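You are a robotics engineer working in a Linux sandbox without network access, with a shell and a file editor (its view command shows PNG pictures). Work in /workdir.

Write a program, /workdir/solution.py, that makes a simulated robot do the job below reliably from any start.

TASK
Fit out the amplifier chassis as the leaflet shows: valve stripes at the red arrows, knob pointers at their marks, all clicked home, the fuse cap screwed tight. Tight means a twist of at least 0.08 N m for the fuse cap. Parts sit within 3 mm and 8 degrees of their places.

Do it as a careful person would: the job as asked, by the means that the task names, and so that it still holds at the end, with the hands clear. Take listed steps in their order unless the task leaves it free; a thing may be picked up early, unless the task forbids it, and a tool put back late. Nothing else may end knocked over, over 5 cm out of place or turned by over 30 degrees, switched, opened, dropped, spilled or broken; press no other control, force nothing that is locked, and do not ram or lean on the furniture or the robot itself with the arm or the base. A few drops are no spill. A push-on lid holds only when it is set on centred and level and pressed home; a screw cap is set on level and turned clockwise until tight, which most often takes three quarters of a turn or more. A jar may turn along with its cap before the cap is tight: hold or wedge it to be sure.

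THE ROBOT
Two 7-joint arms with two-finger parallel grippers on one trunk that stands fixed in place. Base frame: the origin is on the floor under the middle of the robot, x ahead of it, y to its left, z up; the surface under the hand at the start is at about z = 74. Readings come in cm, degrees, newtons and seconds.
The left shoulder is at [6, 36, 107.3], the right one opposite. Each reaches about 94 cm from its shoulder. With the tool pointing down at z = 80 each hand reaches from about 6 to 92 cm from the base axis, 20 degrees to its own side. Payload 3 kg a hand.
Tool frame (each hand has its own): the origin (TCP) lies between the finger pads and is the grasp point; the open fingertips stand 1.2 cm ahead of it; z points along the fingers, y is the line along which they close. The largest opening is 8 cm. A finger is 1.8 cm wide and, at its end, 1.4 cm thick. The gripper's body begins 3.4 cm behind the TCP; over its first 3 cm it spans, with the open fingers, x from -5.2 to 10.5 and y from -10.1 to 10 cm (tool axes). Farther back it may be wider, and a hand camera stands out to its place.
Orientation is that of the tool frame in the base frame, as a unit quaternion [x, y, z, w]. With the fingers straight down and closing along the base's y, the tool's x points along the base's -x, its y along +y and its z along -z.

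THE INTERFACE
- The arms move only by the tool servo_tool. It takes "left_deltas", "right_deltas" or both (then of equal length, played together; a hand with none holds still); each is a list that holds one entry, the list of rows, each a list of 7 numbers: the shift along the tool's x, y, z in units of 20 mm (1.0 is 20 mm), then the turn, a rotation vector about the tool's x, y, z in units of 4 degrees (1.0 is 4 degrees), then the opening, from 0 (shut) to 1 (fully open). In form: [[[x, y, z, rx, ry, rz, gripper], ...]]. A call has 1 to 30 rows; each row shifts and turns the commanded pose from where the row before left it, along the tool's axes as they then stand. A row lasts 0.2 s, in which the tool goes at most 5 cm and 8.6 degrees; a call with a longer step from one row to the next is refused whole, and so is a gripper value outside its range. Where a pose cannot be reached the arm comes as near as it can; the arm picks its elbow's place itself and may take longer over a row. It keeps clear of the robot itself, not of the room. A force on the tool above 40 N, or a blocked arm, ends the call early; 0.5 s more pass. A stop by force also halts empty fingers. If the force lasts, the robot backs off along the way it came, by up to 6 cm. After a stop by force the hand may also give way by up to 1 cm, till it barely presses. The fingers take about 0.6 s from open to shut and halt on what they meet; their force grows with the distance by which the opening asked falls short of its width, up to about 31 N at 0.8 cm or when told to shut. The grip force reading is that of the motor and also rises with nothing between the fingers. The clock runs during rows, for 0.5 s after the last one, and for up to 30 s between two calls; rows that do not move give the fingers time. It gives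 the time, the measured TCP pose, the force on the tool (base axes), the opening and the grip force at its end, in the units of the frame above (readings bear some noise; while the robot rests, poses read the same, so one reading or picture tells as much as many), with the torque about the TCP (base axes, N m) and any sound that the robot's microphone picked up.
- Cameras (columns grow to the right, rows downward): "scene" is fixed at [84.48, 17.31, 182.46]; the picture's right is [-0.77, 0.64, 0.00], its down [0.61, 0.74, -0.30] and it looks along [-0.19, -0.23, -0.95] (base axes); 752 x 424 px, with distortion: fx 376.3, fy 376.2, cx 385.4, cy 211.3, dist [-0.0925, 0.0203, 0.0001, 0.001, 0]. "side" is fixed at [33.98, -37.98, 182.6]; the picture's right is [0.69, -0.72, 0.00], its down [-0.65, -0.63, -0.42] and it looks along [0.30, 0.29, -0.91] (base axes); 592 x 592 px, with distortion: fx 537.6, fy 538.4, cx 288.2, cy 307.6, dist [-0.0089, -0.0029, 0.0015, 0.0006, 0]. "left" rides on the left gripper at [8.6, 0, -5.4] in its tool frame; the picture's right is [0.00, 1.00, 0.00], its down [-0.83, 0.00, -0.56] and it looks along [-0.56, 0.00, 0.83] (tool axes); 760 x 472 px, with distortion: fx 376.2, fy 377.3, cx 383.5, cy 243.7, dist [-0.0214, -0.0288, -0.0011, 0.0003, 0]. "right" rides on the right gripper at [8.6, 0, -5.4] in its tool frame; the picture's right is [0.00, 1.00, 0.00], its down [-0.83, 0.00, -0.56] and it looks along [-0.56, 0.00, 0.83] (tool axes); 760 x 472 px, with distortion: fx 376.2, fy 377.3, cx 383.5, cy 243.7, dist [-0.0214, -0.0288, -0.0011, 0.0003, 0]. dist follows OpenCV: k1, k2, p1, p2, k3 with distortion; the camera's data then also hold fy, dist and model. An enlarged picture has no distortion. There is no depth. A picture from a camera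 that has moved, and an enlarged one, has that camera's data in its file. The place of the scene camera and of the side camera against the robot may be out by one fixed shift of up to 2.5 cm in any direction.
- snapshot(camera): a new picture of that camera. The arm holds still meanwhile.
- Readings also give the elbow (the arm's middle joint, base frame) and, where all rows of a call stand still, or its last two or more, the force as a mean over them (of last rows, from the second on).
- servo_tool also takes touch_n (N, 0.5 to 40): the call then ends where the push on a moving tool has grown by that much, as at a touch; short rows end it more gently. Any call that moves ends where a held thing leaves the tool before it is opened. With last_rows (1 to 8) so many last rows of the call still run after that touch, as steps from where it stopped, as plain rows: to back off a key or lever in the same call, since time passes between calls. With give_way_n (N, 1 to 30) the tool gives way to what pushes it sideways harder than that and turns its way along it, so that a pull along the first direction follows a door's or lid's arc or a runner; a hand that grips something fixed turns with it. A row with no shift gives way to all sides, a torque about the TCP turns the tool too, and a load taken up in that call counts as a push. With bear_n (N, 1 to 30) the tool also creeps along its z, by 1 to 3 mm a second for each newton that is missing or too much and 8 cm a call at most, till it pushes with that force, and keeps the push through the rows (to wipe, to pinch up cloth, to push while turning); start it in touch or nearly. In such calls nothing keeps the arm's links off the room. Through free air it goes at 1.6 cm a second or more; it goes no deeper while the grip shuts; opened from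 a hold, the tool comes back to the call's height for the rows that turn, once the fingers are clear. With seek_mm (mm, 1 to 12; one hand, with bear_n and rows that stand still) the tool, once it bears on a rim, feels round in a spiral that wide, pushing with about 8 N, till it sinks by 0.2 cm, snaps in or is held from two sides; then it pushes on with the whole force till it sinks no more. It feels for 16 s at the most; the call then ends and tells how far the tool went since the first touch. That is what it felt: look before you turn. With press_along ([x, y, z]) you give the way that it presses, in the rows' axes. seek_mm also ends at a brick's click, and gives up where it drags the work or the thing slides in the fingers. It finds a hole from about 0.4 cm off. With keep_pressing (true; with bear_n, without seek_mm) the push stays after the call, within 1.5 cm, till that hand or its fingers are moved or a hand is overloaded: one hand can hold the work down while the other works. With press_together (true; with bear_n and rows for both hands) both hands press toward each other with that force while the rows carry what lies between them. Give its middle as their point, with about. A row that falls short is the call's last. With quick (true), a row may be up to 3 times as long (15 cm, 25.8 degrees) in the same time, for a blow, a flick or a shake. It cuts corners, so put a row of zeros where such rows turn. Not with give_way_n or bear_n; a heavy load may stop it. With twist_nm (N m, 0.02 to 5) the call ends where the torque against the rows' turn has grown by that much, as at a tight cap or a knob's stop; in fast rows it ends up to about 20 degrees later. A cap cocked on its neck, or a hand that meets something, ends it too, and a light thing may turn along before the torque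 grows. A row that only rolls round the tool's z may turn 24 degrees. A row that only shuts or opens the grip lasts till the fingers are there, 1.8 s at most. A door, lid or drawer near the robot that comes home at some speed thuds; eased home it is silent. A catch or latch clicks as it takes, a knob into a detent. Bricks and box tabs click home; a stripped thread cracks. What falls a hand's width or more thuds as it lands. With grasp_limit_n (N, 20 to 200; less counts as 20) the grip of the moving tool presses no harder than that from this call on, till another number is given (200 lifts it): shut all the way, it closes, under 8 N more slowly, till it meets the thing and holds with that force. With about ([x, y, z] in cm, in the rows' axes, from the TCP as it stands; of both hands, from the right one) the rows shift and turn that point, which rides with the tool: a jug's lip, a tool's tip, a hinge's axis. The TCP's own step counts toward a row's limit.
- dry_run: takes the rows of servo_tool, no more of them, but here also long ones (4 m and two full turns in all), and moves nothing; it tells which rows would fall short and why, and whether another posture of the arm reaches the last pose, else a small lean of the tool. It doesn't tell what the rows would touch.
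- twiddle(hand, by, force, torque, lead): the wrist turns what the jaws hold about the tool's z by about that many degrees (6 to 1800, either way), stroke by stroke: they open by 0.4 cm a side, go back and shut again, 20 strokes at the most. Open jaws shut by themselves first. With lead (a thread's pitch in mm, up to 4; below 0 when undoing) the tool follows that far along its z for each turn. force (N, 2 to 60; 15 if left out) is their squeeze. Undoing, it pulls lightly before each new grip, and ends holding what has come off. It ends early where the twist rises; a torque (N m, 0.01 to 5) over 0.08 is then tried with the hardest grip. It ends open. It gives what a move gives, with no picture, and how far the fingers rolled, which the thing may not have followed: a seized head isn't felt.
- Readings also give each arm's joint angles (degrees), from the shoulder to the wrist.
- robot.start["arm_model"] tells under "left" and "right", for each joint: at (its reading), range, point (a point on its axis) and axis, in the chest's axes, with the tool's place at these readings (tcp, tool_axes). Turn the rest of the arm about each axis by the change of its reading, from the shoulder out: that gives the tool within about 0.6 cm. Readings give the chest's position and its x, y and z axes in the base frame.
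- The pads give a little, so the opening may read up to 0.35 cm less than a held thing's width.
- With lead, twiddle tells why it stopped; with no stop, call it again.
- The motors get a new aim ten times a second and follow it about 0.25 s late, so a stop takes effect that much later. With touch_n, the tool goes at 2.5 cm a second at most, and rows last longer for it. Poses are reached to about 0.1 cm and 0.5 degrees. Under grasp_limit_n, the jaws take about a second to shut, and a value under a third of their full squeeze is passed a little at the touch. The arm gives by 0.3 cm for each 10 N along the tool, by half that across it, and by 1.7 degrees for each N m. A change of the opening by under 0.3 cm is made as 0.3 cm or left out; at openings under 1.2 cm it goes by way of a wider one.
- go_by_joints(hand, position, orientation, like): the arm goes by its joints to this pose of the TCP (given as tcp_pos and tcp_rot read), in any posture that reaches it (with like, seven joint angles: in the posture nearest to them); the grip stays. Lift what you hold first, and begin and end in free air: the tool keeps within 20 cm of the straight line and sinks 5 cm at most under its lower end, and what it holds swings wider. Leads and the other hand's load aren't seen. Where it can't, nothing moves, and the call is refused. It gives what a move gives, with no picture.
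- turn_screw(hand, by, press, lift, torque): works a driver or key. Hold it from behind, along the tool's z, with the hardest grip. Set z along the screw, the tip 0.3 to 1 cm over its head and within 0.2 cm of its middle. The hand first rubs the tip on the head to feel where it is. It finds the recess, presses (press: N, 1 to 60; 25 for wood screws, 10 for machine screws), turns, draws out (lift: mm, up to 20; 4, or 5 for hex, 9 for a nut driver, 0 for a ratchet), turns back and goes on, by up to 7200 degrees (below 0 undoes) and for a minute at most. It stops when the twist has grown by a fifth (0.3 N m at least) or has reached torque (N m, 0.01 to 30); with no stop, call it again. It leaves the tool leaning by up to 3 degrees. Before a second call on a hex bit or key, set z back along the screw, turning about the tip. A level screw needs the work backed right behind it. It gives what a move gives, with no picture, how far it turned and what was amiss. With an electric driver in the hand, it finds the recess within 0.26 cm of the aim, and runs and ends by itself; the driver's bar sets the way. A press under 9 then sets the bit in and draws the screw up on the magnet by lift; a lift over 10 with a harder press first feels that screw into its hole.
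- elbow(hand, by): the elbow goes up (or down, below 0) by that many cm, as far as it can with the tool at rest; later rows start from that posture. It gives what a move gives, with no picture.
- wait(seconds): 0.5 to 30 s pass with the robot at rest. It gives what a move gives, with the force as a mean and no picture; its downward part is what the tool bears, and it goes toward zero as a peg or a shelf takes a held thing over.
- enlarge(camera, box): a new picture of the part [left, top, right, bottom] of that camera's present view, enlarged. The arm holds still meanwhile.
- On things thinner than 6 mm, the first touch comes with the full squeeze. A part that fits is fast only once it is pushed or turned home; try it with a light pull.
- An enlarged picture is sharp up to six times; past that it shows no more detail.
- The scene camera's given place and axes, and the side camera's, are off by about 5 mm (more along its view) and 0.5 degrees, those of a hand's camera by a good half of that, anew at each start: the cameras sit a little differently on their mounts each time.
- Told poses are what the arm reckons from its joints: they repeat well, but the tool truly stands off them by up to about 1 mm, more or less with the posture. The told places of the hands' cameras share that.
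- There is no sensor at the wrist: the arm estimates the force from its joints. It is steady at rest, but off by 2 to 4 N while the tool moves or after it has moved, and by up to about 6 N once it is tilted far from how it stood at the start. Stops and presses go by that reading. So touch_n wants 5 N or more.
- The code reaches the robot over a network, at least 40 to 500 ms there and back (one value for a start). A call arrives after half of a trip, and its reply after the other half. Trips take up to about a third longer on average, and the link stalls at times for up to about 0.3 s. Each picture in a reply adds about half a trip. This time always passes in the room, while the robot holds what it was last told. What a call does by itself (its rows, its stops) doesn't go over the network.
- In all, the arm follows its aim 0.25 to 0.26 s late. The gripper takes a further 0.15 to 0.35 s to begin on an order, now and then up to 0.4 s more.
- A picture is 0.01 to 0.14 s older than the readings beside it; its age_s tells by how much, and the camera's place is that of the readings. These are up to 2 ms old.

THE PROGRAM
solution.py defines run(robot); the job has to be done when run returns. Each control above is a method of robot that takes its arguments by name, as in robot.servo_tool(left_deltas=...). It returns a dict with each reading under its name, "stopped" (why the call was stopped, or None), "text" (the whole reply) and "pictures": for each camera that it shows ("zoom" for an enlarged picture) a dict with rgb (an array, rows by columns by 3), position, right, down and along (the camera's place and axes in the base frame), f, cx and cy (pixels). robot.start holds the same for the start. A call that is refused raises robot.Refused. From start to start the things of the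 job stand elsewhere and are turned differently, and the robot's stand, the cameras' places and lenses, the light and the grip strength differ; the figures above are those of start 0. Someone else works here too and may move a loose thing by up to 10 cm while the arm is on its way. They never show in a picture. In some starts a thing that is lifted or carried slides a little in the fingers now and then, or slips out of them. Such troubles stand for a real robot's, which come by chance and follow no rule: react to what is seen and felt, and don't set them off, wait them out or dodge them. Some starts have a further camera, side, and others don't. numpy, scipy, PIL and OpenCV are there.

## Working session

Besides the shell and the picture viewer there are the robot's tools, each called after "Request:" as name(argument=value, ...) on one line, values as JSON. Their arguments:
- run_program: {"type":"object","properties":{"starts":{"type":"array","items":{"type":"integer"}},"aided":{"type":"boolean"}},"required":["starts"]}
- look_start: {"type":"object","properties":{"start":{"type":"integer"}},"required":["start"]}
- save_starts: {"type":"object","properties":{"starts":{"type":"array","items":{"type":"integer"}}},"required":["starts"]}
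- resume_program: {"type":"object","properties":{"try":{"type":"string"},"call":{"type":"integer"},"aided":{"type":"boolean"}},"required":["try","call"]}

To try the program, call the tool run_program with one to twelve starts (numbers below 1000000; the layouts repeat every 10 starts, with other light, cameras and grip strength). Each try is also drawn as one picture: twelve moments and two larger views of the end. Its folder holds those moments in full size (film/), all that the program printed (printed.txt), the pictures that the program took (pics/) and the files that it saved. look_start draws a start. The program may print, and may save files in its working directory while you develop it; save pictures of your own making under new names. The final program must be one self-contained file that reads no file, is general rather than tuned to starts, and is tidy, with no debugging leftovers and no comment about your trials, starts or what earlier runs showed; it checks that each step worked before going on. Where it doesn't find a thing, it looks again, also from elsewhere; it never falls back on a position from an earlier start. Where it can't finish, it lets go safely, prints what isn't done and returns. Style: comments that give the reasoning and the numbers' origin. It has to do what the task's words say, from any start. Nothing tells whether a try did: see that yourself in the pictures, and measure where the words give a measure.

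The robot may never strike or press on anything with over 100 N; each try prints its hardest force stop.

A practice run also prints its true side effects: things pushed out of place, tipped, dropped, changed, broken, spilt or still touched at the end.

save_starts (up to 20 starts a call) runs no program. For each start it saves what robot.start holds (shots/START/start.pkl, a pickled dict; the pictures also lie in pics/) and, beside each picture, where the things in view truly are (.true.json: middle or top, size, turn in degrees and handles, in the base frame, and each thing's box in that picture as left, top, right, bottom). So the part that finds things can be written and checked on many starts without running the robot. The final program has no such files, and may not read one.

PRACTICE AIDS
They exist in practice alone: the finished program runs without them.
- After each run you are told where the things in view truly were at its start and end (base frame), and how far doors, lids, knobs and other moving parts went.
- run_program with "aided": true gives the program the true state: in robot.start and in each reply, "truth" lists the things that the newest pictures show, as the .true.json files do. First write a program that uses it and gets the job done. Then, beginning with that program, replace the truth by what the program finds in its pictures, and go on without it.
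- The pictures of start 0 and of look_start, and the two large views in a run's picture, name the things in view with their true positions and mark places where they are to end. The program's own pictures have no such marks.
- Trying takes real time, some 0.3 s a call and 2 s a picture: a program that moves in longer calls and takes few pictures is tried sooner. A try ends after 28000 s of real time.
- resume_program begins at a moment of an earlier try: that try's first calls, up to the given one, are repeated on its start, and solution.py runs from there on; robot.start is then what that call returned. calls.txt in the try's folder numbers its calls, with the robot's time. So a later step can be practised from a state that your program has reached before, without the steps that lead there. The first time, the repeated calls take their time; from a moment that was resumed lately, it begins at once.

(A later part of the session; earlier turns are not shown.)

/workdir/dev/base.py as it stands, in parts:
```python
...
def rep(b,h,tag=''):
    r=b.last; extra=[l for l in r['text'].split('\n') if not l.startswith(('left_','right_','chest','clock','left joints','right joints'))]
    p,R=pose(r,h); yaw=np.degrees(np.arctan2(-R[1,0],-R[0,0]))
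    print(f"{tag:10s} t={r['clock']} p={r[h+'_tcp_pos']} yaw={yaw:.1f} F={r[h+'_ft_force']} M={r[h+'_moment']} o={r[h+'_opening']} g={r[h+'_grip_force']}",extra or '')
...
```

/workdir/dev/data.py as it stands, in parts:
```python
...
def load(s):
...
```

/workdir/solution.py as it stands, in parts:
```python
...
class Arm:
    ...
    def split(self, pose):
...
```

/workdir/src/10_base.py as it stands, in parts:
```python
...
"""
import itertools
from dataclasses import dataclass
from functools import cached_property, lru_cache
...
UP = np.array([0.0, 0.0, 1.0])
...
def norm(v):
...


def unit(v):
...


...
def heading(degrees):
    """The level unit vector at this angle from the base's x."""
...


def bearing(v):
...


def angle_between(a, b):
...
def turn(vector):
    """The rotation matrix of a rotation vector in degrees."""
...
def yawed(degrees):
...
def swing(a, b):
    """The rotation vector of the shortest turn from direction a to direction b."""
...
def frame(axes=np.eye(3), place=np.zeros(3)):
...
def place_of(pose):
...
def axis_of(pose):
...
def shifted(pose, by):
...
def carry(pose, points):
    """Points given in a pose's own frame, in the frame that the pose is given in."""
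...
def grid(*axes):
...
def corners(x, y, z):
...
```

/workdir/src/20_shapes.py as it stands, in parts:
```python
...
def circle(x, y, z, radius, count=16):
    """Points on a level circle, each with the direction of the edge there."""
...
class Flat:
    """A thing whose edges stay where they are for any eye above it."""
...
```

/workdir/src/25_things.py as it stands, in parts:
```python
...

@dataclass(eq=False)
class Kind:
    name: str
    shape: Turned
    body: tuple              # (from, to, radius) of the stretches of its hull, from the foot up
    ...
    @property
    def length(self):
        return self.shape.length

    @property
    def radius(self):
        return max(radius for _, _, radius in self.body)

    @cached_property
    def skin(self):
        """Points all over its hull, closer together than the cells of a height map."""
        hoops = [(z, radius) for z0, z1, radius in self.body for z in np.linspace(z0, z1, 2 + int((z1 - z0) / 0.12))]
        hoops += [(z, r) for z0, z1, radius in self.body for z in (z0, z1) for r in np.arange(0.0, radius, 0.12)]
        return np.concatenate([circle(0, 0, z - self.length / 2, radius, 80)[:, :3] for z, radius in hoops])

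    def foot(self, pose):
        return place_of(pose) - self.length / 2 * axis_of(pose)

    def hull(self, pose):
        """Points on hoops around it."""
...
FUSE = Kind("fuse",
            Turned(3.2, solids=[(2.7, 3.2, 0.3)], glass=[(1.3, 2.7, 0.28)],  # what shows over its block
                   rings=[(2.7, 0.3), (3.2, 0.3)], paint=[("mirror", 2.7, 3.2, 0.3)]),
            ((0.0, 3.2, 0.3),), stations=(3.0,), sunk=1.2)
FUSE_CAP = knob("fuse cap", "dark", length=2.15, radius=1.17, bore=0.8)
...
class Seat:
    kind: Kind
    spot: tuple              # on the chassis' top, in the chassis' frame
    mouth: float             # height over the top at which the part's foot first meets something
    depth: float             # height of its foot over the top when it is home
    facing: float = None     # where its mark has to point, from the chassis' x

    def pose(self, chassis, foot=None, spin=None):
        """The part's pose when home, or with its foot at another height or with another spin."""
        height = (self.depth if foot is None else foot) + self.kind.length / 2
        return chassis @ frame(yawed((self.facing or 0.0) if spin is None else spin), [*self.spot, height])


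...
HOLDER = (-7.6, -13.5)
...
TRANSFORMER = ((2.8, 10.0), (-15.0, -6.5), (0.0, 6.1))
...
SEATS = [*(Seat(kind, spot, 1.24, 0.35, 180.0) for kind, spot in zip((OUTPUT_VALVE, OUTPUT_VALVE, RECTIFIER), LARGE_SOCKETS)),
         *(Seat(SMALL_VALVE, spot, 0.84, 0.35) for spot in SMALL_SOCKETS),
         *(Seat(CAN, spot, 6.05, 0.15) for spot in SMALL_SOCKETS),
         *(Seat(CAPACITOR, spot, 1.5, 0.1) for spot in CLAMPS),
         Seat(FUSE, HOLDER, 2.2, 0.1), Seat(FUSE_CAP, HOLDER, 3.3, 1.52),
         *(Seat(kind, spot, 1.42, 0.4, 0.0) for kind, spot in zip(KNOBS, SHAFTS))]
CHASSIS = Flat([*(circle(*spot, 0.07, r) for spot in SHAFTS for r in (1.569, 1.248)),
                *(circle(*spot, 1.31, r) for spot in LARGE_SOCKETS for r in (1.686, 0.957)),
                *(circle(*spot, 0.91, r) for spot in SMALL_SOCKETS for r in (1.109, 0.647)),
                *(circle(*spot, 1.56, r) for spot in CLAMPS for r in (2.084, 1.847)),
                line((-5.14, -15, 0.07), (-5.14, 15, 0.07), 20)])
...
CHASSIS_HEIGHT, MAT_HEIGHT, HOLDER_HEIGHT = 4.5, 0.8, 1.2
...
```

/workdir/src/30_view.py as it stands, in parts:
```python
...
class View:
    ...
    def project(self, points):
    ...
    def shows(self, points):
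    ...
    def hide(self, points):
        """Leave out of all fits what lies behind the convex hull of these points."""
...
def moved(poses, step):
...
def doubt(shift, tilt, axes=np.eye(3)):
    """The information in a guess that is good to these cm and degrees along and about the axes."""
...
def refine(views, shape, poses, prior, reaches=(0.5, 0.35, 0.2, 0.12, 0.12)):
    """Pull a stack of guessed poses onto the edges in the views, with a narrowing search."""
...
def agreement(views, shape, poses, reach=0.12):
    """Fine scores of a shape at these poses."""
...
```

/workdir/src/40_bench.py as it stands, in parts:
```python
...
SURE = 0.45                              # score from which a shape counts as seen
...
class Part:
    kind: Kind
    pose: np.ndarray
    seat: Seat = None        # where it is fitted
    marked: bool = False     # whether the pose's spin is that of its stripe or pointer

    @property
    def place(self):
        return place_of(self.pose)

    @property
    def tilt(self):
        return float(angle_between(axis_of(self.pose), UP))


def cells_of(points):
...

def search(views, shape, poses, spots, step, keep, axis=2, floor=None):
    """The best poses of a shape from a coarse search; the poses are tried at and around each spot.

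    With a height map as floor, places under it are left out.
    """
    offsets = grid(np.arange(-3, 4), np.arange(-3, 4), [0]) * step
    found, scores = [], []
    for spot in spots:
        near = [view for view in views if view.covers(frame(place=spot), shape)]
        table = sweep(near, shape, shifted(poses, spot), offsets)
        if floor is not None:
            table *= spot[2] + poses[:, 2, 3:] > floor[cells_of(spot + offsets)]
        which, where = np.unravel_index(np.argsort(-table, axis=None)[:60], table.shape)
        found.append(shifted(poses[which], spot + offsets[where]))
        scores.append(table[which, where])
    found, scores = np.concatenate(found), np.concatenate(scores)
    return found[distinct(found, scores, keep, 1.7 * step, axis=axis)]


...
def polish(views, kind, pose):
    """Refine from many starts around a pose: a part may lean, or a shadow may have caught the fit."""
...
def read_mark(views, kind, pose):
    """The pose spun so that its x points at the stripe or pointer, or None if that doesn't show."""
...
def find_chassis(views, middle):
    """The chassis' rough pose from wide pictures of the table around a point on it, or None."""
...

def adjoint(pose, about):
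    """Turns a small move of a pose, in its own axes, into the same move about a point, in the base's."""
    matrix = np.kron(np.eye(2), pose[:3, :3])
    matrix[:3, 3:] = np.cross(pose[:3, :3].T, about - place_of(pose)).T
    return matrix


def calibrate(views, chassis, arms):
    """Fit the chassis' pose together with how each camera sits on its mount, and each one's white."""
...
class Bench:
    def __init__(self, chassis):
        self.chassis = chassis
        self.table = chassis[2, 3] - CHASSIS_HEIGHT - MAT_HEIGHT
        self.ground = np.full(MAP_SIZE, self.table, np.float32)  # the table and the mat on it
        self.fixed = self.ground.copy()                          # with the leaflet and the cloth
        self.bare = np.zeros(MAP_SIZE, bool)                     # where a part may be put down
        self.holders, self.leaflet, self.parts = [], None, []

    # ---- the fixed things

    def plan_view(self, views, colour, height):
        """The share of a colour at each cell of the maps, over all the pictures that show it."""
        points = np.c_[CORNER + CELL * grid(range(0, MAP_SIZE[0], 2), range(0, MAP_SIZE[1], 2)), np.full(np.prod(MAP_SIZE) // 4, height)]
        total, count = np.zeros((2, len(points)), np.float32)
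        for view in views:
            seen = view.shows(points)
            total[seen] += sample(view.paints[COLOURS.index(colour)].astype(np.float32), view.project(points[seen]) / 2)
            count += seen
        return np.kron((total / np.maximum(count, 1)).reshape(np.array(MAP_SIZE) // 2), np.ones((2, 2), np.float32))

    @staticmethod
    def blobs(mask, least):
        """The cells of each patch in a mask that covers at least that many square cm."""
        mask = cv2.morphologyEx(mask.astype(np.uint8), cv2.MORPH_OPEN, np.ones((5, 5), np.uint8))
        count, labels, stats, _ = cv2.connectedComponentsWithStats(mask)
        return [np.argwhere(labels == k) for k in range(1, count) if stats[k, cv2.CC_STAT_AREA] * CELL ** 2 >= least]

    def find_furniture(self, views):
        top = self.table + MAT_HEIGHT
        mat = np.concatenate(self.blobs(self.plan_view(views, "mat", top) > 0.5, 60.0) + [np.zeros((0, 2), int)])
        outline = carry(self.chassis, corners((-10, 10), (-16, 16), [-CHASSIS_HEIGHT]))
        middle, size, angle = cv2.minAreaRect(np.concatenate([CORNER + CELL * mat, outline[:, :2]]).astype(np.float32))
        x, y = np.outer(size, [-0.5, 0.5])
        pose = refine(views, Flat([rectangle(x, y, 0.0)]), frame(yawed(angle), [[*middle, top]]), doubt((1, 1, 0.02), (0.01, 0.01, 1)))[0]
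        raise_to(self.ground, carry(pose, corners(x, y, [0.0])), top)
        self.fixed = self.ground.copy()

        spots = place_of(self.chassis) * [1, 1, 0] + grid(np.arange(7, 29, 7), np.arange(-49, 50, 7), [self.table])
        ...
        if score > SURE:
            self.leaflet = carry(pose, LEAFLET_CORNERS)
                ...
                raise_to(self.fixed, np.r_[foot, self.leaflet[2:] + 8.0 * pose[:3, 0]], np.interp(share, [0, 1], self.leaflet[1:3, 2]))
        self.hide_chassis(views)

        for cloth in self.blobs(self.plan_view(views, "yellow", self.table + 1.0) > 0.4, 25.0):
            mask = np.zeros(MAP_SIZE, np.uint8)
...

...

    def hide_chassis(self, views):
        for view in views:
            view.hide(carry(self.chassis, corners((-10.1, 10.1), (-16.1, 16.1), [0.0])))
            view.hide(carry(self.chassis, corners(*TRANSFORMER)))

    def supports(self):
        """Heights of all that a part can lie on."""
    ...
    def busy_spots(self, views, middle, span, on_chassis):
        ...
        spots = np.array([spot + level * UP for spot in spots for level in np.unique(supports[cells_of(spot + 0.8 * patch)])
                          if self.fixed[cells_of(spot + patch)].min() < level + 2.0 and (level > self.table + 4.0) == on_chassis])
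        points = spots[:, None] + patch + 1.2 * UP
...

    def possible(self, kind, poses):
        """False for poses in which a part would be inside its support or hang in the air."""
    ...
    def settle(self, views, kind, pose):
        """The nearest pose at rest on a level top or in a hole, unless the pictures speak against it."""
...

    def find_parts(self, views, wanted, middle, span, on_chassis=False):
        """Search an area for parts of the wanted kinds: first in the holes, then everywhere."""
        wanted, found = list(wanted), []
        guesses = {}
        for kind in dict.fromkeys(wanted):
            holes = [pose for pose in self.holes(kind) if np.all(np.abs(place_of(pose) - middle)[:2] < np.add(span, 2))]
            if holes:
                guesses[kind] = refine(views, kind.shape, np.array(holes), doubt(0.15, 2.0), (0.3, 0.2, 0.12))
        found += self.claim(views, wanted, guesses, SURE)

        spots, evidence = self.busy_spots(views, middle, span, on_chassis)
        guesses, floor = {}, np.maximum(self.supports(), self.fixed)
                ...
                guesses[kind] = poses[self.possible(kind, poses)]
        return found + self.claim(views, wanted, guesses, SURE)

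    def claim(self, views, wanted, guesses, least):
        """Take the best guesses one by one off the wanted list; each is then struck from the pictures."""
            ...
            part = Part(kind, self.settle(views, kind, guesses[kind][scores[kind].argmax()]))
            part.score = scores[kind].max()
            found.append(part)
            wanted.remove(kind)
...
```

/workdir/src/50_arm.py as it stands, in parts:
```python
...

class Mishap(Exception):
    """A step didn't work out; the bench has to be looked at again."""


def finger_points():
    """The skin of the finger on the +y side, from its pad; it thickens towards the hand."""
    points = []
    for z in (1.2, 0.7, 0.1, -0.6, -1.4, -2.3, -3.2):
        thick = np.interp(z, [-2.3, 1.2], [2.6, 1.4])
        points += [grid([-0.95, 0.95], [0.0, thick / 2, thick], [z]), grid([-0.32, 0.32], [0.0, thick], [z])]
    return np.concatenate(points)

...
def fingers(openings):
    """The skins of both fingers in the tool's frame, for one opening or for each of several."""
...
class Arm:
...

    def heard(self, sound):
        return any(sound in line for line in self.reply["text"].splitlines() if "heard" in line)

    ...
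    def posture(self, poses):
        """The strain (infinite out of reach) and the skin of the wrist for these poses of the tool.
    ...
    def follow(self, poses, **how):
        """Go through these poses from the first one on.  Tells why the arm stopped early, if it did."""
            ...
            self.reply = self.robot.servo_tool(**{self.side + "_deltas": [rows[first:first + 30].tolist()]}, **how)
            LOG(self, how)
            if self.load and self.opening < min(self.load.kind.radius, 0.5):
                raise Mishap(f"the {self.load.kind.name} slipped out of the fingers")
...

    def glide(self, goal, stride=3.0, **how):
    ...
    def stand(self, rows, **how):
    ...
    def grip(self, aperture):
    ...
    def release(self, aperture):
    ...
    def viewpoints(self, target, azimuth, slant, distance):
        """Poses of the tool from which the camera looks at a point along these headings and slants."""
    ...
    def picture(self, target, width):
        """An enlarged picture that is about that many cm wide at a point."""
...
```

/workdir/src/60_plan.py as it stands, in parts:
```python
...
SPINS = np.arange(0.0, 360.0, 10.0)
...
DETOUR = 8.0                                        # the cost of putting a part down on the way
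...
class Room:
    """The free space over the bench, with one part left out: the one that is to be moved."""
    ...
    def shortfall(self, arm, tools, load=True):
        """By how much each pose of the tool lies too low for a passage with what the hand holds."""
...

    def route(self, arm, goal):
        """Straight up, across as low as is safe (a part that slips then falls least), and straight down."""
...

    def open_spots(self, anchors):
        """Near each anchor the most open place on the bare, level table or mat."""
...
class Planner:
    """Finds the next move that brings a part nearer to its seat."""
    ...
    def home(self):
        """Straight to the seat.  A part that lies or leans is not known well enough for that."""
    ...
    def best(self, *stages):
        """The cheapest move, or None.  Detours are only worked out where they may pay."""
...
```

```bash
cd /workdir; cat > src/70_scout.py <<'EOF'


# ---------------------------------------------------------------------------------------------
# Getting about and looking.  One arm works at a time; the other waits at its home.
# ---------------------------------------------------------------------------------------------

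TABLE = np.array([68.0, 0.0, 74.0])      # a point on the table, in the middle of what both arms reach


class Lost(Mishap):
    """A part isn't where it was thought to be."""

    def __init__(self, part, why):
        super().__init__(f"the {part.kind.name} {why}")
        self.part = part


def seen_from(arm, target, azimuth, slant):
    """A liking for lines of sight with that slant, that far to the side of the one from the shoulder."""
    wish = np.cos(np.radians(slant)) * UP - np.sin(np.radians(slant)) * heading(bearing(target - arm.shoulder) + azimuth)
    return lambda rays: -angle_between(rays, wish) / 6.0


def unlike(views, target):
    """A liking for lines of sight that are slanted and far from those of the views taken."""
    taken = [place_of(view.camera) - target for view in views]
    return lambda rays: (np.min([np.full(len(rays), 65.0)] + [angle_between(rays, ray) for ray in taken], axis=0) / 14.0
                         - np.abs(angle_between(rays, UP) - 36.0) / 20.0)


class Scout:
    def __init__(self, robot):
        self.arms = [Arm(robot, "left"), Arm(robot, "right")]
        # Until the chassis is found, this stands for things of any height that may be on the table.
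        self.bench = Bench(frame(place=TABLE + (MAT_HEIGHT + CHASSIS_HEIGHT) * UP))
        self.bench.fixed += 13.0

    def travel(self, arm, goal):
        room = Room(self.bench, arm.load)
        for mover, pose in [(other, other.home) for other in self.arms if other is not arm] + [(arm, goal)]:
            for _ in range(3):  # a row that falls short is a call's last
                if mover.is_at(pose):
                    break
                if why := mover.follow(room.route(mover, pose)):
                    raise Mishap(f"the {mover.side} arm was stopped on its way: {why}")
        if not arm.is_at(goal):
            raise Mishap(f"the {arm.side} arm doesn't reach {place_of(goal).round()}")

    def look(self, arms, target, width, distance, liking, part=None):
        """A picture of a point, or of the part there, from the best place that a hand can get to."""
        room = Room(self.bench, part)
        azimuth, slant, farther = grid(np.arange(0, 360, 15), np.arange(8, 58, 7), [0, 5, 10]).T
        choices = []
        for arm in arms:
            tools = arm.viewpoints(target, azimuth, slant, distance + farther)
            eyes = place_of(tools @ arm.lens)
            way = norm(place_of(tools) - place_of(arm.tool)) / 40.0 + angle_between(tools[:, :3, 0], arm.tool[:3, 0]) / 180.0
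            costs = 2.0 * arm.posture(tools)[0] + 0.15 * farther + way - liking(unit(eyes - target))
            if part:
                costs += 6.0 * room.hidden(part.kind.hull(part.pose)[::5], eyes)
            costs[room.shortfall(arm, tools) > -1.0] = np.inf
            choices.append((costs.min(), arm, tools[costs.argmin()]))
        cost, arm, tool = min(choices, key=lambda choice: choice[0])
        if np.isinf(cost):
            return []
        self.travel(arm, tool)
        return [arm.picture(target, width)]

    def arm_for(self, point):
        return min(self.arms, key=lambda arm: norm(point - arm.shoulder))

    def locate(self):
        """Find the chassis in wide pictures; then fit it, and the cameras' mounts, in close ones."""
        for azimuth, arm in itertools.product((0.0, 40.0, -40.0), self.arms):
            target = TABLE + [0.0, 8.0 * arm.sign, 5.0]
            chassis = find_chassis(self.look([arm], target, 200.0, 42.0, seen_from(arm, target, azimuth, 25.0)), TABLE)
            if chassis is None:
                continue
            self.bench.move_chassis(chassis)
            views = []
            for arm in sorted(self.arms, key=lambda other: other is not arm):
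                target = place_of(chassis) + [0.0, 4.0 * arm.sign, 0.0]
                for side, slant in ((65, 36), (0, 8), (0, 45), (-65, 36)):
                    views += self.look([arm], target, 30.0, 27.0, seen_from(arm, target, side, slant))
            for view in views:
                self.bench.mask(view)
            chassis = calibrate(views, chassis, self.arms)
            if all(sight_chassis(view, chassis) is not None for view in views):
                return self.bench.move_chassis(chassis)
        raise Mishap("the chassis is nowhere to be seen")

    def survey(self, slant=22.0):
        """Picture the table around the chassis, patch by patch and from two sides, and map it."""
        middle, views, wide = place_of(self.bench.chassis), [], []
        for arm in sorted(self.arms, key=lambda arm: arm.is_at(arm.home)):
            patches = [(-21, 9), (-21, 27), (-21, 44), (-4, 44), (-4, 27), (13, 27), (13, 44)]
            targets = [middle + [x, y * arm.sign, -3.8] for x, y in patches]
            for side, order in ((45.0, targets), (-45.0, targets[::-1])):
                for target in order:
                    views += self.look([arm], target, 36.0, 38.0, seen_from(arm, target, side, slant))
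            target = middle + [0.0, 12.0 * arm.sign, 0.0]
            wide += self.look([arm], target, 200.0, 42.0, seen_from(arm, target, 0.0, slant + 3.0))
        self.bench.find_furniture(views + wide)
        self.bench.find_anew(views, middle + [-4.0, 0.0, 0.0], (27.0, 55.0))

    def search_near(self, point):
        """Look around a point for the parts that are missing, also on the chassis."""
        target, arm, views = np.r_[point[:2], self.bench.supports()[cells_of(point)] + 1.0], self.arm_for(point), []
        for side, slant in ((60, 29), (0, 8), (0, 36), (-60, 29)):
            views += self.look([arm], target, 42.0, 36.0, seen_from(arm, target, side, slant))
        self.bench.find_anew(views, target, (14.7, 14.7))

    def study(self, part, views=()):
        """Look at a part closely, from more sides until its pose is sure and its mark is read."""
        kind, views = part.kind, list(views)
        part.marked, sure = False, False
        for count in range(2, 6):
            for _ in range(count - len(views)):
                views += self.look(self.arms, part.place, kind.length + 8.0, 20.0, unlike(views, part.place), part)
            for view in views:
                self.bench.mask(view, part)
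            pose = polish(views, kind, part.pose)
            sure = agreement(views, kind.shape, pose[None])[0] > SURE
            if sure:
                part.pose = pose if part.seat else self.bench.settle(views, kind, pose)
                if not kind.mark or part.tilt > 45.0:
                    break
                if (pose := read_mark(views, kind, part.pose)) is not None:
                    part.pose, part.marked = pose, True
                    break
            elif count > 2:
                break
        if not sure:
            raise Lost(part, "isn't where it was")
EOF
cat > src/80_job.py <<'EOF'


# ---------------------------------------------------------------------------------------------
# The job
# ---------------------------------------------------------------------------------------------

MOVES = 10               # tries for one seat; a lying part takes three moves when all goes well
TOUCH = 7.0              # a push that counts as a touch; the force reading drifts by up to 4 N


def squared(hold, endwise):
    """A part's pose in the tool's frame once the pads have centred it and turned it flat to them."""
    along = axis_of(hold) * ([0, 1, 0] if endwise else [1, 0, 1])
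    return frame(turn(swing(axis_of(hold), along)) @ hold[:3, :3], place_of(hold) * [1, 0, 1])


class Job(Scout):

    # ---- taking and leaving

    def approach(self, part, move):
        """Come down around a part, after a last look at it from just above, and shut the fingers."""
        arm, kind = move.arm, part.kind
        rise = kind.hull(part.pose)[:, 2].max() + 1.5 - carry(move.start, fingers(move.opening))[:, 2].min()
        hover = shifted(move.start, max(rise, 3.5) * UP)
        arm.aperture = move.opening
        self.travel(arm, hover)
        view = arm.picture(part.place, kind.length + 6.0)
        self.bench.mask(view, part)
        pose, score = best_fit([view], kind.shape, part.pose[None], doubt((0.15, 0.15, 0.03), 0.5), (0.3, 0.2, 0.12))
        if score < SURE or norm(place_of(pose) - part.place) > 0.25:
            pose = part.pose
            self.study(part)
            if norm(place_of(pose) - part.place) > 0.2:
                raise Mishap(f"the {kind.name} has moved")
            self.travel(arm, hover)
        start = shifted(move.start, place_of(pose) - part.place)
        arm.glide(shifted(start, 3.0 * UP))
        if arm.glide(start, 0.5, touch_n=TOUCH) and place_of(arm.tool)[2] > place_of(start)[2] + 0.25:
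            raise Lost(part, "or something next to it is in the fingers' way")
        arm.grip(0.0)
        if not move.width - 0.45 < arm.opening < move.width + 0.5:  # the pads give by up to 0.35 cm
            raise Lost(part, "isn't between the fingers as it should be")
        arm.load, arm.hold = part, squared(np.linalg.inv(arm.tool) @ pose, move.width == kind.length)

    def lift(self, arm):
        if arm.glide(shifted(arm.tool, 1.6 * UP), 0.4, touch_n=20.0):
            raise Mishap(f"the {arm.load.kind.name} didn't come up freely")
        arm.load.seat = None

    def aim(self, arm, goal, lift, seat=None):
        """Hold the part that high over its goal, going by pictures of it in the fingers.

        Gives the tool's pose for the goal itself.  Where the chassis shows in the same picture,
        the errors of the arm and of the camera's mount drop out.
        """
        kind, tool = arm.load.kind, goal @ np.linalg.inv(arm.hold)
        for _ in range(3):
            self.travel(arm, shifted(tool, lift * UP))
            view = arm.picture(place_of(arm.tool @ arm.hold) - 0.25 * kind.length * UP, kind.length + 9.0)
            arm.hold = np.linalg.inv(arm.tool) @ fit_held(view, kind, arm.tool @ arm.hold)
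            seen = goal
            if seat:
                self.bench.mask(view, arm.load)
                view.hide(kind.hull(arm.tool @ arm.hold))
                if (chassis := sight_chassis(view, self.bench.chassis)) is None:
                    raise Moved("the chassis isn't where it was")
                seen = chassis @ np.linalg.inv(self.bench.chassis) @ goal
            before, tool = tool, seen @ np.linalg.inv(arm.hold)
            if norm(place_of(tool) - place_of(before)) < 0.35 and angle_between(axis_of(tool), axis_of(before)) < 3.0:
                break
        return tool

    def let_go(self, arm, opening):
        """Open the fingers and rise until they are clear of the part."""
        part = arm.load
        part.pose = arm.tool @ arm.hold
        arm.release(opening)
        rise = part.kind.hull(part.pose)[:, 2].max() + 1.5 - carry(arm.tool, fingers(opening))[:, 2].min()
        arm.glide(shifted(arm.tool, max(rise, 3.5) * UP), 1.0)

    def put_down(self, arm, goal, opening):
        tool = self.aim(arm, goal, 1.5)
        arm.glide(shifted(tool, 0.45 * UP), 0.5)
        # Short rows keep the touch light, although the stop takes effect 0.25 s late.
        if not arm.glide(shifted(tool, -0.9 * UP), 0.08, touch_n=5.0):
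            raise Mishap(f"the {arm.load.kind.name} met nothing to stand on")
        self.let_go(arm, opening)

    def put_aside(self, arm):
        """Put down what the hand holds, in any way in which it will rest."""
        if (goal := Room(self.bench, arm.load).rest_for(arm)) is None:
            raise Mishap(f"there is no room to put down the {arm.load.kind.name}")
        self.put_down(arm, goal, min(arm.opening + 2.0, 8.0))

    # ---- fitting

    def press(self, arm, tool, seat):
        """Feel the part into its seat and press it home.  Tells whether it went there."""
        push = dict(press_along=(-UP @ arm.tool[:3, :3]).tolist(), bear_n=seat.force)
        for _ in range(3):  # it may meet a rim more than once on its way
            arm.stand(5, seek_mm=4.0, **push)
            above = place_of(arm.tool)[2] - place_of(tool)[2]
            if arm.heard("snap") or not seat.clicks and above < seat.slack:
                return True
            if above < 0.3:
                break
        # The arm gives by 0.03 cm for each N, so this is a firmer push than bear_n allows.
        if seat.clicks and above < 1.0:
            arm.glide(shifted(arm.tool, -1.6 * UP), 0.15, touch_n=33.0, last_rows=0)
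            return arm.heard("snap")
        return False

    def screw_on(self, arm, opening):
        """Turn the cap until the twist has twice in a row reached nearly twice what is asked for."""
        part, start, stops = arm.load, arm.tool, 0
        arm.load = None
        for _ in range(30):  # the thread takes about two turns, or 16 strokes
            arm.reply = arm.robot.twiddle(hand=arm.side, by=45.0, force=15.0, torque=0.15, lead=1.5)
            stops = stops + 1 if "twist" in (arm.reply["stopped"] or "") else 0
            arm.aperture = arm.opening
            start[2, 3] = arm.tool[2, 3]
            arm.glide(start)
            if stops == 2:
                break
        arm.load = part
        return stops == 2

    def install(self, arm, goal, move):
        part, seat = arm.load, move.seat
        if part.seat:  # it only has to be turned or pressed
            tool = goal @ np.linalg.inv(arm.hold)
            arm.glide(frame(tool[:3, :3], [*tool[:2, 3], arm.tool[2, 3]]), 0.5)
        else:
            tool = self.aim(arm, goal, seat.mouth - seat.depth + 1.3, seat)
            arm.glide(shifted(tool, (seat.mouth - seat.depth + 0.5) * UP), 0.5)
            part.fast = False
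        part.fast = part.fast or self.press(arm, tool, seat)
        if not part.fast and place_of(arm.tool)[2] > place_of(tool)[2] + 0.7:
            raise Mishap(f"the {part.kind.name} didn't go into its seat")
        if seat.kind is FUSE_CAP:
            part.fast = self.screw_on(arm, move.opening)
        part.seat = seat
        self.let_go(arm, move.opening)
        self.study(part, [arm.picture(part.place, part.kind.length + 6.0)])

    def is_home(self, part):
        """Whether a part is fast and well within the 0.3 cm and 8 degrees that are asked for."""
        error = np.linalg.inv(part.seat.pose(self.bench.chassis)) @ part.pose
        if norm(place_of(error)) > 0.9 or part.tilt > 12.0:
            part.seat, part.fast = None, False
        elif norm(place_of(error)) > 0.25 or part.tilt > 5.0:
            part.fast = False
        return part.fast and (not part.kind.mark or part.marked and abs(bearing(error[:3, 0])) < 4.5)

    def advance(self, seat):
        """Make one move that brings a part nearer to this seat."""
        parts = ([part for part in self.bench.parts if part.seat is seat]
                 or [part for part in self.bench.parts if part.kind is seat.kind and not part.seat])
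        if not parts:
            raise Missing(f"no {seat.kind.name} is to be seen")
        part = min(parts, key=lambda part: Planner(self.bench, self.arms, part, seat).effort())
        if not part.seat:
            self.study(part)
        move = Planner(self.bench, self.arms, part, seat).best()
        if move is None:
            raise Mishap(f"the {part.kind.name} can't be taken")
        goal = move.end @ np.linalg.inv(move.start) @ part.pose
        self.approach(part, move)
        if not (move.seat and part.seat):
            self.lift(move.arm)
        if move.seat:
            self.install(move.arm, goal, move)
        else:
            self.put_down(move.arm, goal, move.opening)

    def recover(self, mishap):
        """Get the hands free, and find again whatever has gone astray."""
        for arm in self.arms:
            if arm.load and arm.opening < min(arm.load.kind.radius, 0.5):
                mishap = Lost(arm.load, "fell")
                arm.load.pose, arm.load.seat, arm.load = arm.tool @ arm.hold, None, None
            elif arm.load:
                self.put_aside(arm)
            if not arm.is_at(arm.home):
                arm.grip(min(arm.opening + 0.8, 8.0))
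                arm.glide(shifted(arm.tool, 4.0 * UP), 1.0)
        if isinstance(mishap, Moved):
            self.locate()
        if isinstance(mishap, Lost):
            mishap.part.seat = None
            self.search_near(mishap.part.place)
        if isinstance(mishap, (Missing, Moved)):
            self.survey()

    def fit(self, seat):
        """Tells whether the seat got its part."""
        mishap = None
        for _ in range(MOVES):
            try:
                if mishap:
                    self.recover(mishap)
                mishap = None
                self.advance(seat)
                if any(part.seat is seat and self.is_home(part) for part in self.bench.parts):
                    return True
            except Mishap as trouble:
                print(f"Trouble: {trouble}.")
                mishap = trouble
        return False


def run(robot):
    job = Job(robot)
    job.locate()
    job.survey()
    for seat in SEATS:
        job.fit(seat)
    job.travel(job.arms[0], job.arms[0].home)
EOF
python3 - <<'EOF'
import re
def sub(f,a,b,n=1):
    s=open(f).read(); assert s.count(a)>=1,(f,a); open(f,'w').write(s.replace(a,b) if n==0 else s.replace(a,b,n))
f='/workdir/src/50_arm.py'
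sub(f,"            LOG(self, how)\n","")
sub(f,'''    def heard(self''','''    def is_at(self, pose):
        error = np.linalg.inv(pose) @ self.tool
        return norm(place_of(error)) < 0.25 and np.degrees(Rotation.from_matrix(error[:3, :3]).magnitude()) < 1.5

    def heard(self''')
sub(f,'''class Mishap(Exception):
    """A step didn't work out; the bench has to be looked at again."""
''','''class Mishap(Exception):
    """A step didn't work out."""


class Moved(Mishap):
    """The chassis has been moved."""


class Missing(Mishap):
    """No part of a kind that is needed has been found."""
''')
f='/workdir/src/25_things.py'
sub(f,'''    facing: float = None     # where its mark has to point, from the chassis' x
''','''    facing: float = None     # where its mark has to point, from the chassis' x
    force: float = 28.0      # with which it is pressed in
    clicks: bool = True
    slack: float = 0.3       # how high over home it may stay, if it doesn't click
''')
sub(f,"Seat(FUSE, HOLDER, 2.2, 0.1), Seat(FUSE_CAP, HOLDER, 3.3, 1.52),","Seat(FUSE, HOLDER, 2.2, 0.1, force=10.0, clicks=False), Seat(FUSE_CAP, HOLDER, 3.3, 1.52, force=8.0, clicks=False, slack=0.6),")
f='/workdir/src/40_bench.py'
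sub(f,"            part.score = scores[kind].max()\n","")
s=open(f).read(); s=re.sub(r"        self\.rest = .*\n","",s); open(f,'w').write(s)
sub(f,"    marked: bool = False ","    fast: bool = False       # whether it has clicked home there, or is screwed tight\n    marked: bool = False ")
sub(f,'''def adjoint(pose''','''def sight_chassis(view, chassis):
    """The chassis' pose as one close picture has it, or None if it isn't about where it is thought to be."""
    wire = CHASSIS.wire[view.shows(carry(chassis, CHASSIS.wire[:, :3]))]
    if len(wire) < 30:  # too little of it shows to tell
        return chassis
    pose, score = best_fit([view], Flat([wire]), chassis[None], doubt((0.12, 0.12, 0.04), (0.05, 0.05, 0.15)), (0.3, 0.2, 0.12, 0.1))
    return pose if score > SURE else None


def fit_held(view, kind, guess):
    """The pose of a part in the fingers.  It may have slid, or swung about the line they close along."""
    axes = view.tool[:3, :3]
    prior = doubt((0.25, 0.08, 0.25), (0.7, 3.0, 0.7), axes)
    pose, score = best_fit([view], kind.shape, guess[None], prior, (0.3, 0.2, 0.12, 0.08))
    slides = [frame(turn(pitch * axes[:, 1]), place_of(view.tool) + axes @ [x, 0.0, z]) @ shifted(guess, -place_of(view.tool))
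              for x, z, pitch in grid([-0.5, 0, 0.5], [-0.5, 0, 0.5, 1.0], [-20, -10, 0, 10, 20])]
    slid, better = best_fit([view], kind.shape, np.array(slides), prior, (0.4, 0.3, 0.2, 0.12, 0.08))
    return slid if better > max(score + 0.08, SURE) else pose if score > 0.3 else guess


def adjoint(pose''')
sub(f,'''    def __init__(self, chassis):
        self.chassis = chassis
        self.table = chassis[2, 3] - CHASSIS_HEIGHT - MAT_HEIGHT
''','''    def __init__(self, chassis):
        self.chassis = chassis
''')
sub(f,'''    # ---- the fixed things
''','''    # ---- the fixed things

    @property
    def table(self):
        return self.chassis[2, 3] - CHASSIS_HEIGHT - MAT_HEIGHT

    def move_chassis(self, pose):
        for part in self.parts:
            if part.seat:
                part.pose = pose @ np.linalg.inv(self.chassis) @ part.pose
        self.chassis = pose
''')
sub(f,'''        top = self.table + MAT_HEIGHT
        mat =''','''        top = self.table + MAT_HEIGHT
        self.ground[:] = self.table
        mat =''')
sub(f,'''        self.hide_chassis(views)

        for cloth''','''        views = self.without_chassis(views)

        for cloth''')
sub(f,'''    def hide_chassis(self, views):
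        for view in views:
            view.hide(carry(self.chassis, corners((-10.1, 10.1), (-16.1, 16.1), [0.0])))
            view.hide(carry(self.chassis, corners(*TRANSFORMER)))
''','''    def without_chassis(self, views):
        views = [view.copy() for view in views]
        for view in views:
            view.hide(carry(self.chassis, corners((-10.1, 10.1), (-16.1, 16.1), [0.0])))
            view.hide(carry(self.chassis, corners(*TRANSFORMER)))
        return views

    def mask(self, view, part=None):
        """Strike from a picture what stands in front of a part, or of the chassis' top."""
        eye = place_of(view.camera)
        limit = norm((part.place - eye)[:2]) if part and not view.arm.load else np.inf
        for other in self.parts:
            if other is not part and norm((other.place - eye)[:2]) < limit - 0.5:
                view.hide(other.kind.hull(other.pose))
        for box in (corners(*TRANSFORMER), corners((-10, 10), (-16, 16), (-CHASSIS_HEIGHT, 0.0))):
            box = carry(self.chassis, box)
            if not part or view.arm.load:
                view.hide(box)
                break
            if part.place[2] < box[:, 2].max() and crosses(part.place, eye, box):
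                view.hide(box)
''')
sub(f,'''    def find_parts(self, views, wanted, middle, span, on_chassis=False):
        """Search an area for parts of the wanted kinds: first in the holes, then everywhere."""
        wanted, found = list(wanted), []
        guesses = {}
        for kind in dict.fromkeys(wanted):
            holes = [pose for pose in self.holes(kind) if np.all(np.abs(place_of(pose) - middle)[:2] < np.add(span, 2))]
            if holes:
                guesses[kind] = refine(views, kind.shape, np.array(holes), doubt(0.15, 2.0), (0.3, 0.2, 0.12))
        found += self.claim(views, wanted, guesses, SURE)

        spots,''','''    def find_anew(self, views, middle, span):
        """Find the loose parts in an area: in the holes and where they were, then anywhere, then on the chassis."""
        def inside(pose):
            return np.all(np.abs(place_of(pose) - middle)[:2] < span)

        before, self.parts = self.parts, [part for part in self.parts if part.seat or not inside(part.pose)]
        wanted = [seat.kind for seat in SEATS]
        for part in self.parts:
            wanted.remove(part.kind)
            for view in views:
                view.hide(part.kind.hull(part.pose))
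        around, guesses = self.without_chassis(views), {}
        for kind in dict.fromkeys(wanted):
            if poses := list(filter(inside, self.holes(kind) + [part.pose for part in before if part.kind is kind])):
                poses = refine(around, kind.shape, np.array(poses), doubt(0.15, 2.0), (0.3, 0.2, 0.12))
                guesses[kind] = poses[self.possible(kind, poses)]
        self.parts += self.claim(around, wanted, guesses, SURE)
        self.parts += self.find_parts(around, wanted, middle, span, False)
        self.parts += self.find_parts(views, wanted, middle, span, True)

    def find_parts(self, views, wanted, middle, span, on_chassis):
        """Search an area for parts of the wanted kinds, on the chassis or around it."""
        if not wanted:
            return []
        spots,''')
sub(f,"        return found + self.claim(views, wanted, guesses, SURE)","        return self.claim(views, wanted, guesses, SURE + 0.15 * on_chassis)  # its sockets and clamps look much like parts")
sub(f,'''(level > self.table + 4.0) == on_chassis])''','''(level > self.table + 4.0) == on_chassis]).reshape(-1, 3)''')
sub(f,'''def search(views''','''def crosses(point, eye, box):
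    """Whether the line of sight to a point passes through an upright box, or close by it."""
    outline = cv2.convexHull(box[:, :2].astype(np.float32))
    return any(z < box[:, 2].max() + 1.5 and cv2.pointPolygonTest(outline, (x, y), True) > -1.5 for x, y, z in np.linspace(point, eye, 20))


def search(views''')
f='/workdir/src/30_view.py'
sub(f,'''    @cached_property
    def paints''','''    def copy(self):
        """The same picture, from which other things can be struck."""
        twin = copy.copy(self)
        twin.clear = self.clear.copy()
        return twin

    @cached_property
    def paints''')
sub('/workdir/src/10_base.py',"import itertools\n","import copy\nimport itertools\n")
f='/workdir/src/60_plan.py'
sub(f,'''    def route(self''','''    def hidden(self, points, eyes):
        """For each eye the share of these points that something hides from it."""
        rays = points[:, None] + unit(eyes[:, None] - points)[:, :, None] * np.arange(1.0, 14.0)[:, None]
        return np.mean(np.any(rays[..., 2] < self.heights[cells_of(rays)], axis=-1), axis=-1)

    def route(self''')
sub(f,'''

@dataclass
class Move:''','''
    def rest_for(self, arm):
        """The best pose in which an arm can leave what it holds, as it holds it; None if there is none."""
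        kind, pose = arm.load.kind, arm.tool @ arm.hold
        along, goals = axis_of(pose), []
        ways = [(unit(along * [1, 1, 0]), kind.radius)] + [(UP, kind.length / 2)] * (kind is not FUSE)
        for spot, (axis, height) in itertools.product(self.open_spots([place_of(pose)] * 3), ways):
            goals.append(frame(turn(swing(along, axis)) @ pose[:3, :3], spot + height * UP))
        goals += [hole for hole in self.bench.holes(kind) if self.heights[cells_of(place_of(hole))] < self.bench.table + 2.5]
        choices = []
        for goal in goals:
            spun = frame(yawed(SPINS) @ goal[:3, :3], place_of(goal))
            costs = self.costs([arm], spun @ np.linalg.inv(arm.hold), min(arm.opening + 2.0, 8.0))[0]
            choices.append((costs.min() + 0.1 * norm(place_of(goal) - place_of(pose)), spun[costs.argmin()]))
        cost, goal = min(choices, key=lambda choice: choice[0], default=(np.inf, None))
        return goal if np.isfinite(cost) else None


@dataclass
class Move:''')
sub(f,'''    @cached_property
    def seating''','''    def effort(self):
        """A rough cost, for choosing among parts of one kind."""
        return self.taking.min() + DETOUR * (self.part.tilt > 6.0)

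    @cached_property
    def seating''')
EOF
cat > dev/devtail.py <<'EOF'


# ================= DEV =================
import time, pickle, traceback, os
np.set_printoptions(precision=2, suppress=True, linewidth=220)
class Spy:
    def __init__(s, robot): s.r = robot; s.start = robot.start; s.Refused = robot.Refused; s.n = 0; s.clock = 0; s.truth = robot.start.get('truth')
    def __getattr__(s, name):
        f = getattr(s.r, name)
        def call(**kw):
            r = f(**kw); s.n += 1; s.clock = r.get('clock', s.clock); s.truth = r.get('truth') or s.truth
            if name != 'enlarge':
                side = kw.get('hand') or ('left' if 'left_deltas' in kw else 'right')
                extra = [l[:200] for l in r['text'].split('\n') if l and not l.startswith(('left_', 'right_', 'chest', 'clock', 'left joints', 'right joints'))]
                how = {k: v for k, v in kw.items() if 'deltas' not in k and k != 'press_along'}
                if extra or how or VERBOSE: print(f'    #{s.n} t={s.clock:.0f} {side[0]} {how or ""} p={r[side + "_tcp_pos"]} F={r[side + "_ft_force"]} o={r[side + "_opening"]} g={r[side + "_grip_force"]}', *extra, flush=True)
            return r
        return call
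VERBOSE = False
SPY = None
def desc(pose): return f'{place_of(pose)} tilt {angle_between(axis_of(pose), UP):.1f}/{bearing(axis_of(pose)):.0f} spin {bearing(pose[:3, 0]):.1f}'
def wrap_method(cls, name, before=None, after=None):
    f = getattr(cls, name) if cls else globals()[name]
    def g(*a, **k):
        if before: before(*a, **k)
        r = f(*a, **k)
        if after: after(r, *a, **k)
        return r
    setattr(cls, name, g) if cls else globals().__setitem__(name, g)
def overlay(v, items, name):
    im = np.ascontiguousarray((255 * (v.rgb[:, :, ::-1] / 255.) ** 0.8).astype(np.uint8)); im[v.clear == 0] = im[v.clear == 0] * 0.6
    for shape, pose, c in items:
        X, T, w = v.outline(shape, pose[None])
        for u in v.project(X[0][w[0] > 0]):
            if abs(u).max() < 3000: cv2.circle(im, (int(u[0] * 16), int(u[1] * 16)), 22, c, -1, cv2.LINE_AA, 4)
    cv2.imwrite(f'o{SPY.n:04d}_{name}.jpg', im)
def near_truth(place):
    t = min(SPY.truth or [], key=lambda t: norm(place - t['centre']), default=None)
    return f"| truth {t['name']} {t['centre']} tilt {t.get('tilt')} yaw {t.get('yaw')}" if t and norm(place - t['centre']) < 2 else ''
LAST = {}
def _pic(v, arm, *a): LAST['view'] = v; LAST.setdefault('views', []).append(v); del LAST['views'][:-40]
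wrap_method(Arm, 'picture', after=_pic)
def _held(pose, view, kind, guess):
    d = np.linalg.inv(view.tool) @ pose; g = np.linalg.inv(view.tool) @ guess; sc = agreement([view], kind.shape, pose[None])[0]
    print(f'  held #{SPY.n} score {sc:.2f} shift {place_of(d) - place_of(g)} turn {swing(axis_of(g), axis_of(d))} hold {place_of(d)} world {place_of(pose)}', near_truth(place_of(pose)))
    overlay(view, [(kind.shape, guess, (0, 0, 255)), (kind.shape, pose, (0, 255, 0))], 'held')
wrap_method(None, 'fit_held', after=_held)
def _sight(pose, view, ch):
    wire = CHASSIS.wire[view.shows(carry(ch, CHASSIS.wire[:, :3]))]
    print(f'  chassis #{SPY.n} n {len(wire)}', None if pose is None else (place_of(pose) - place_of(ch), round(float(agreement([view], Flat([wire]), pose[None])[0]), 2) if len(wire) else 0))
    if pose is None: overlay(view, [(CHASSIS, ch, (0, 0, 255))], 'chassis')
wrap_method(None, 'sight_chassis', after=_sight)
def _study0(job, part, views=()): LAST['n'] = SPY.n; LAST['pose'] = part.pose; LAST['k'] = LAST['views'][-1] if LAST.get('views') else None; LAST['given'] = list(views)
def _study(r, job, part, views=()):
    V = LAST['views']; V = LAST['given'] + V[(V.index(LAST['k']) + 1 if LAST['k'] in V else 0):]
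    sc = agreement(V, part.kind.shape, part.pose[None])[0]
    print(f'  study #{LAST["n"]}-{SPY.n} {part.kind.name} views {len(V)} score {sc:.2f} {desc(part.pose)} marked {part.marked} moved {part.place - place_of(LAST["pose"])}',
          f'off seat {part.place - place_of(part.seat.pose(job.bench.chassis))}' if part.seat else '', near_truth(part.place))
    if sc < 0.6:
        for i, v in enumerate(V): overlay(v, [(part.kind.shape, part.pose, (0, 255, 0))], f'study{i}')
wrap_method(Scout, 'study', _study0, _study)
def _appr(job, part, m):
    lean = lambda T: angle_between(axis_of(T), -UP)
    print(f'  move #{SPY.n} {m.arm.side} cost {m.cost:.1f} lean {lean(m.start):.0f}/{lean(m.end):.0f} w {m.width:.1f} op {m.opening:.1f} from {place_of(m.start)} to {place_of(m.end)}', 'SEAT' if m.seat else '')
wrap_method(Job, 'approach', _appr, lambda r, job, part, m: print(f'  gripped #{SPY.n} o={m.arm.opening} hold {place_of(m.arm.hold)}'))
_bf = best_fit
def best_fit(views, shape, guesses, prior, reaches, tolerance=0.12):
    r = _bf(views, shape, guesses, prior, reaches, tolerance)
    if reaches == (0.3, 0.2, 0.12) and len(views) == 1:
        print(f'  hover #{SPY.n} score {r[1]:.2f} shift {place_of(r[0]) - place_of(guesses[0])}')
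        if r[1] < 0.6: overlay(views[0], [(shape, r[0], (0, 255, 0))], 'hover')
    return r
wrap_method(Job, 'fit', lambda job, seat: print(f'=== {SEATS.index(seat)} {seat.kind.name} #{SPY.n} t={SPY.clock:.0f} real={time.time() - T0:.0f}', flush=True),
            lambda r, job, seat: RESULT.append(r))
def _anew(r, b, *a):
    print(f'found {len(b.parts)} #{SPY.n} t={SPY.clock:.0f} real={time.time() - T0:.0f} chassis {desc(b.chassis)} holders {len(b.holders)}')
    for p in b.parts:
        if not p.seat: print('     ', p.kind.name, desc(p.pose), near_truth(p.place))
wrap_method(Bench, 'find_anew', after=_anew)
RESULT = []
_run = run
def run(robot):
    global SPY, T0
    SPY, T0 = Spy(robot), time.time()
    try: (globals().get('experiment') or _run)(SPY)
    except Exception: traceback.print_exc(); print(traceback.format_exc())
    print('RESULT', ''.join('+' if r else '-' for r in RESULT), f't={SPY.clock:.0f} real={time.time() - T0:.0f} calls={SPY.n}')
EOF
cat > build.sh <<'EOF'
#!/bin/bash
# build.sh [final | experiment file]
cd /workdir
if [ "$1" = final ]; then cat src/[0-9]*.py > solution.py; else cat src/[0-9]*.py dev/devtail.py $1 > solution.py; fi
python3 -m py_compile solution.py && wc -l solution.py
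EOF
chmod +x build.sh; ./build.sh; python3 -c "
import json,glob
print(json.load(open(glob.glob('/workdir/shots/*/pics/*scene*.true.json')[0]))[:2] if glob.glob('/workdir/shots/*/pics/*scene*.true.json') else glob.glob('/workdir/shots/0/*'))"
```

```text
1863 solution.pyTraceback (most recent call last):
  File "<string>", line 3, in <module>
    print(json.load(open(glob.glob('/workdir/shots/*/pics/*scene*.true.json')[0]))[:2] if glob.glob('/workdir/shots/*/pics/*scene*.true.json') else glob.glob('/workdir/shots/0/*'))
          ~~~~~~~~~~~~~~~~~~~~~~~~~~~~~~~~~~~~~~~~~~~~~~~~~~~~~~~~~~~~~~~~~~~~~~~~^^^^
KeyError: slice(None, 2, None)
```

```bash
cd /workdir; sed -i 's/, last_rows=0//' src/80_job.py; ./build.sh; python3 -m pyflakes solution.py 2>&1 | head
```

```text
1863 solution.py
python3.13: No module named pyflakes
```

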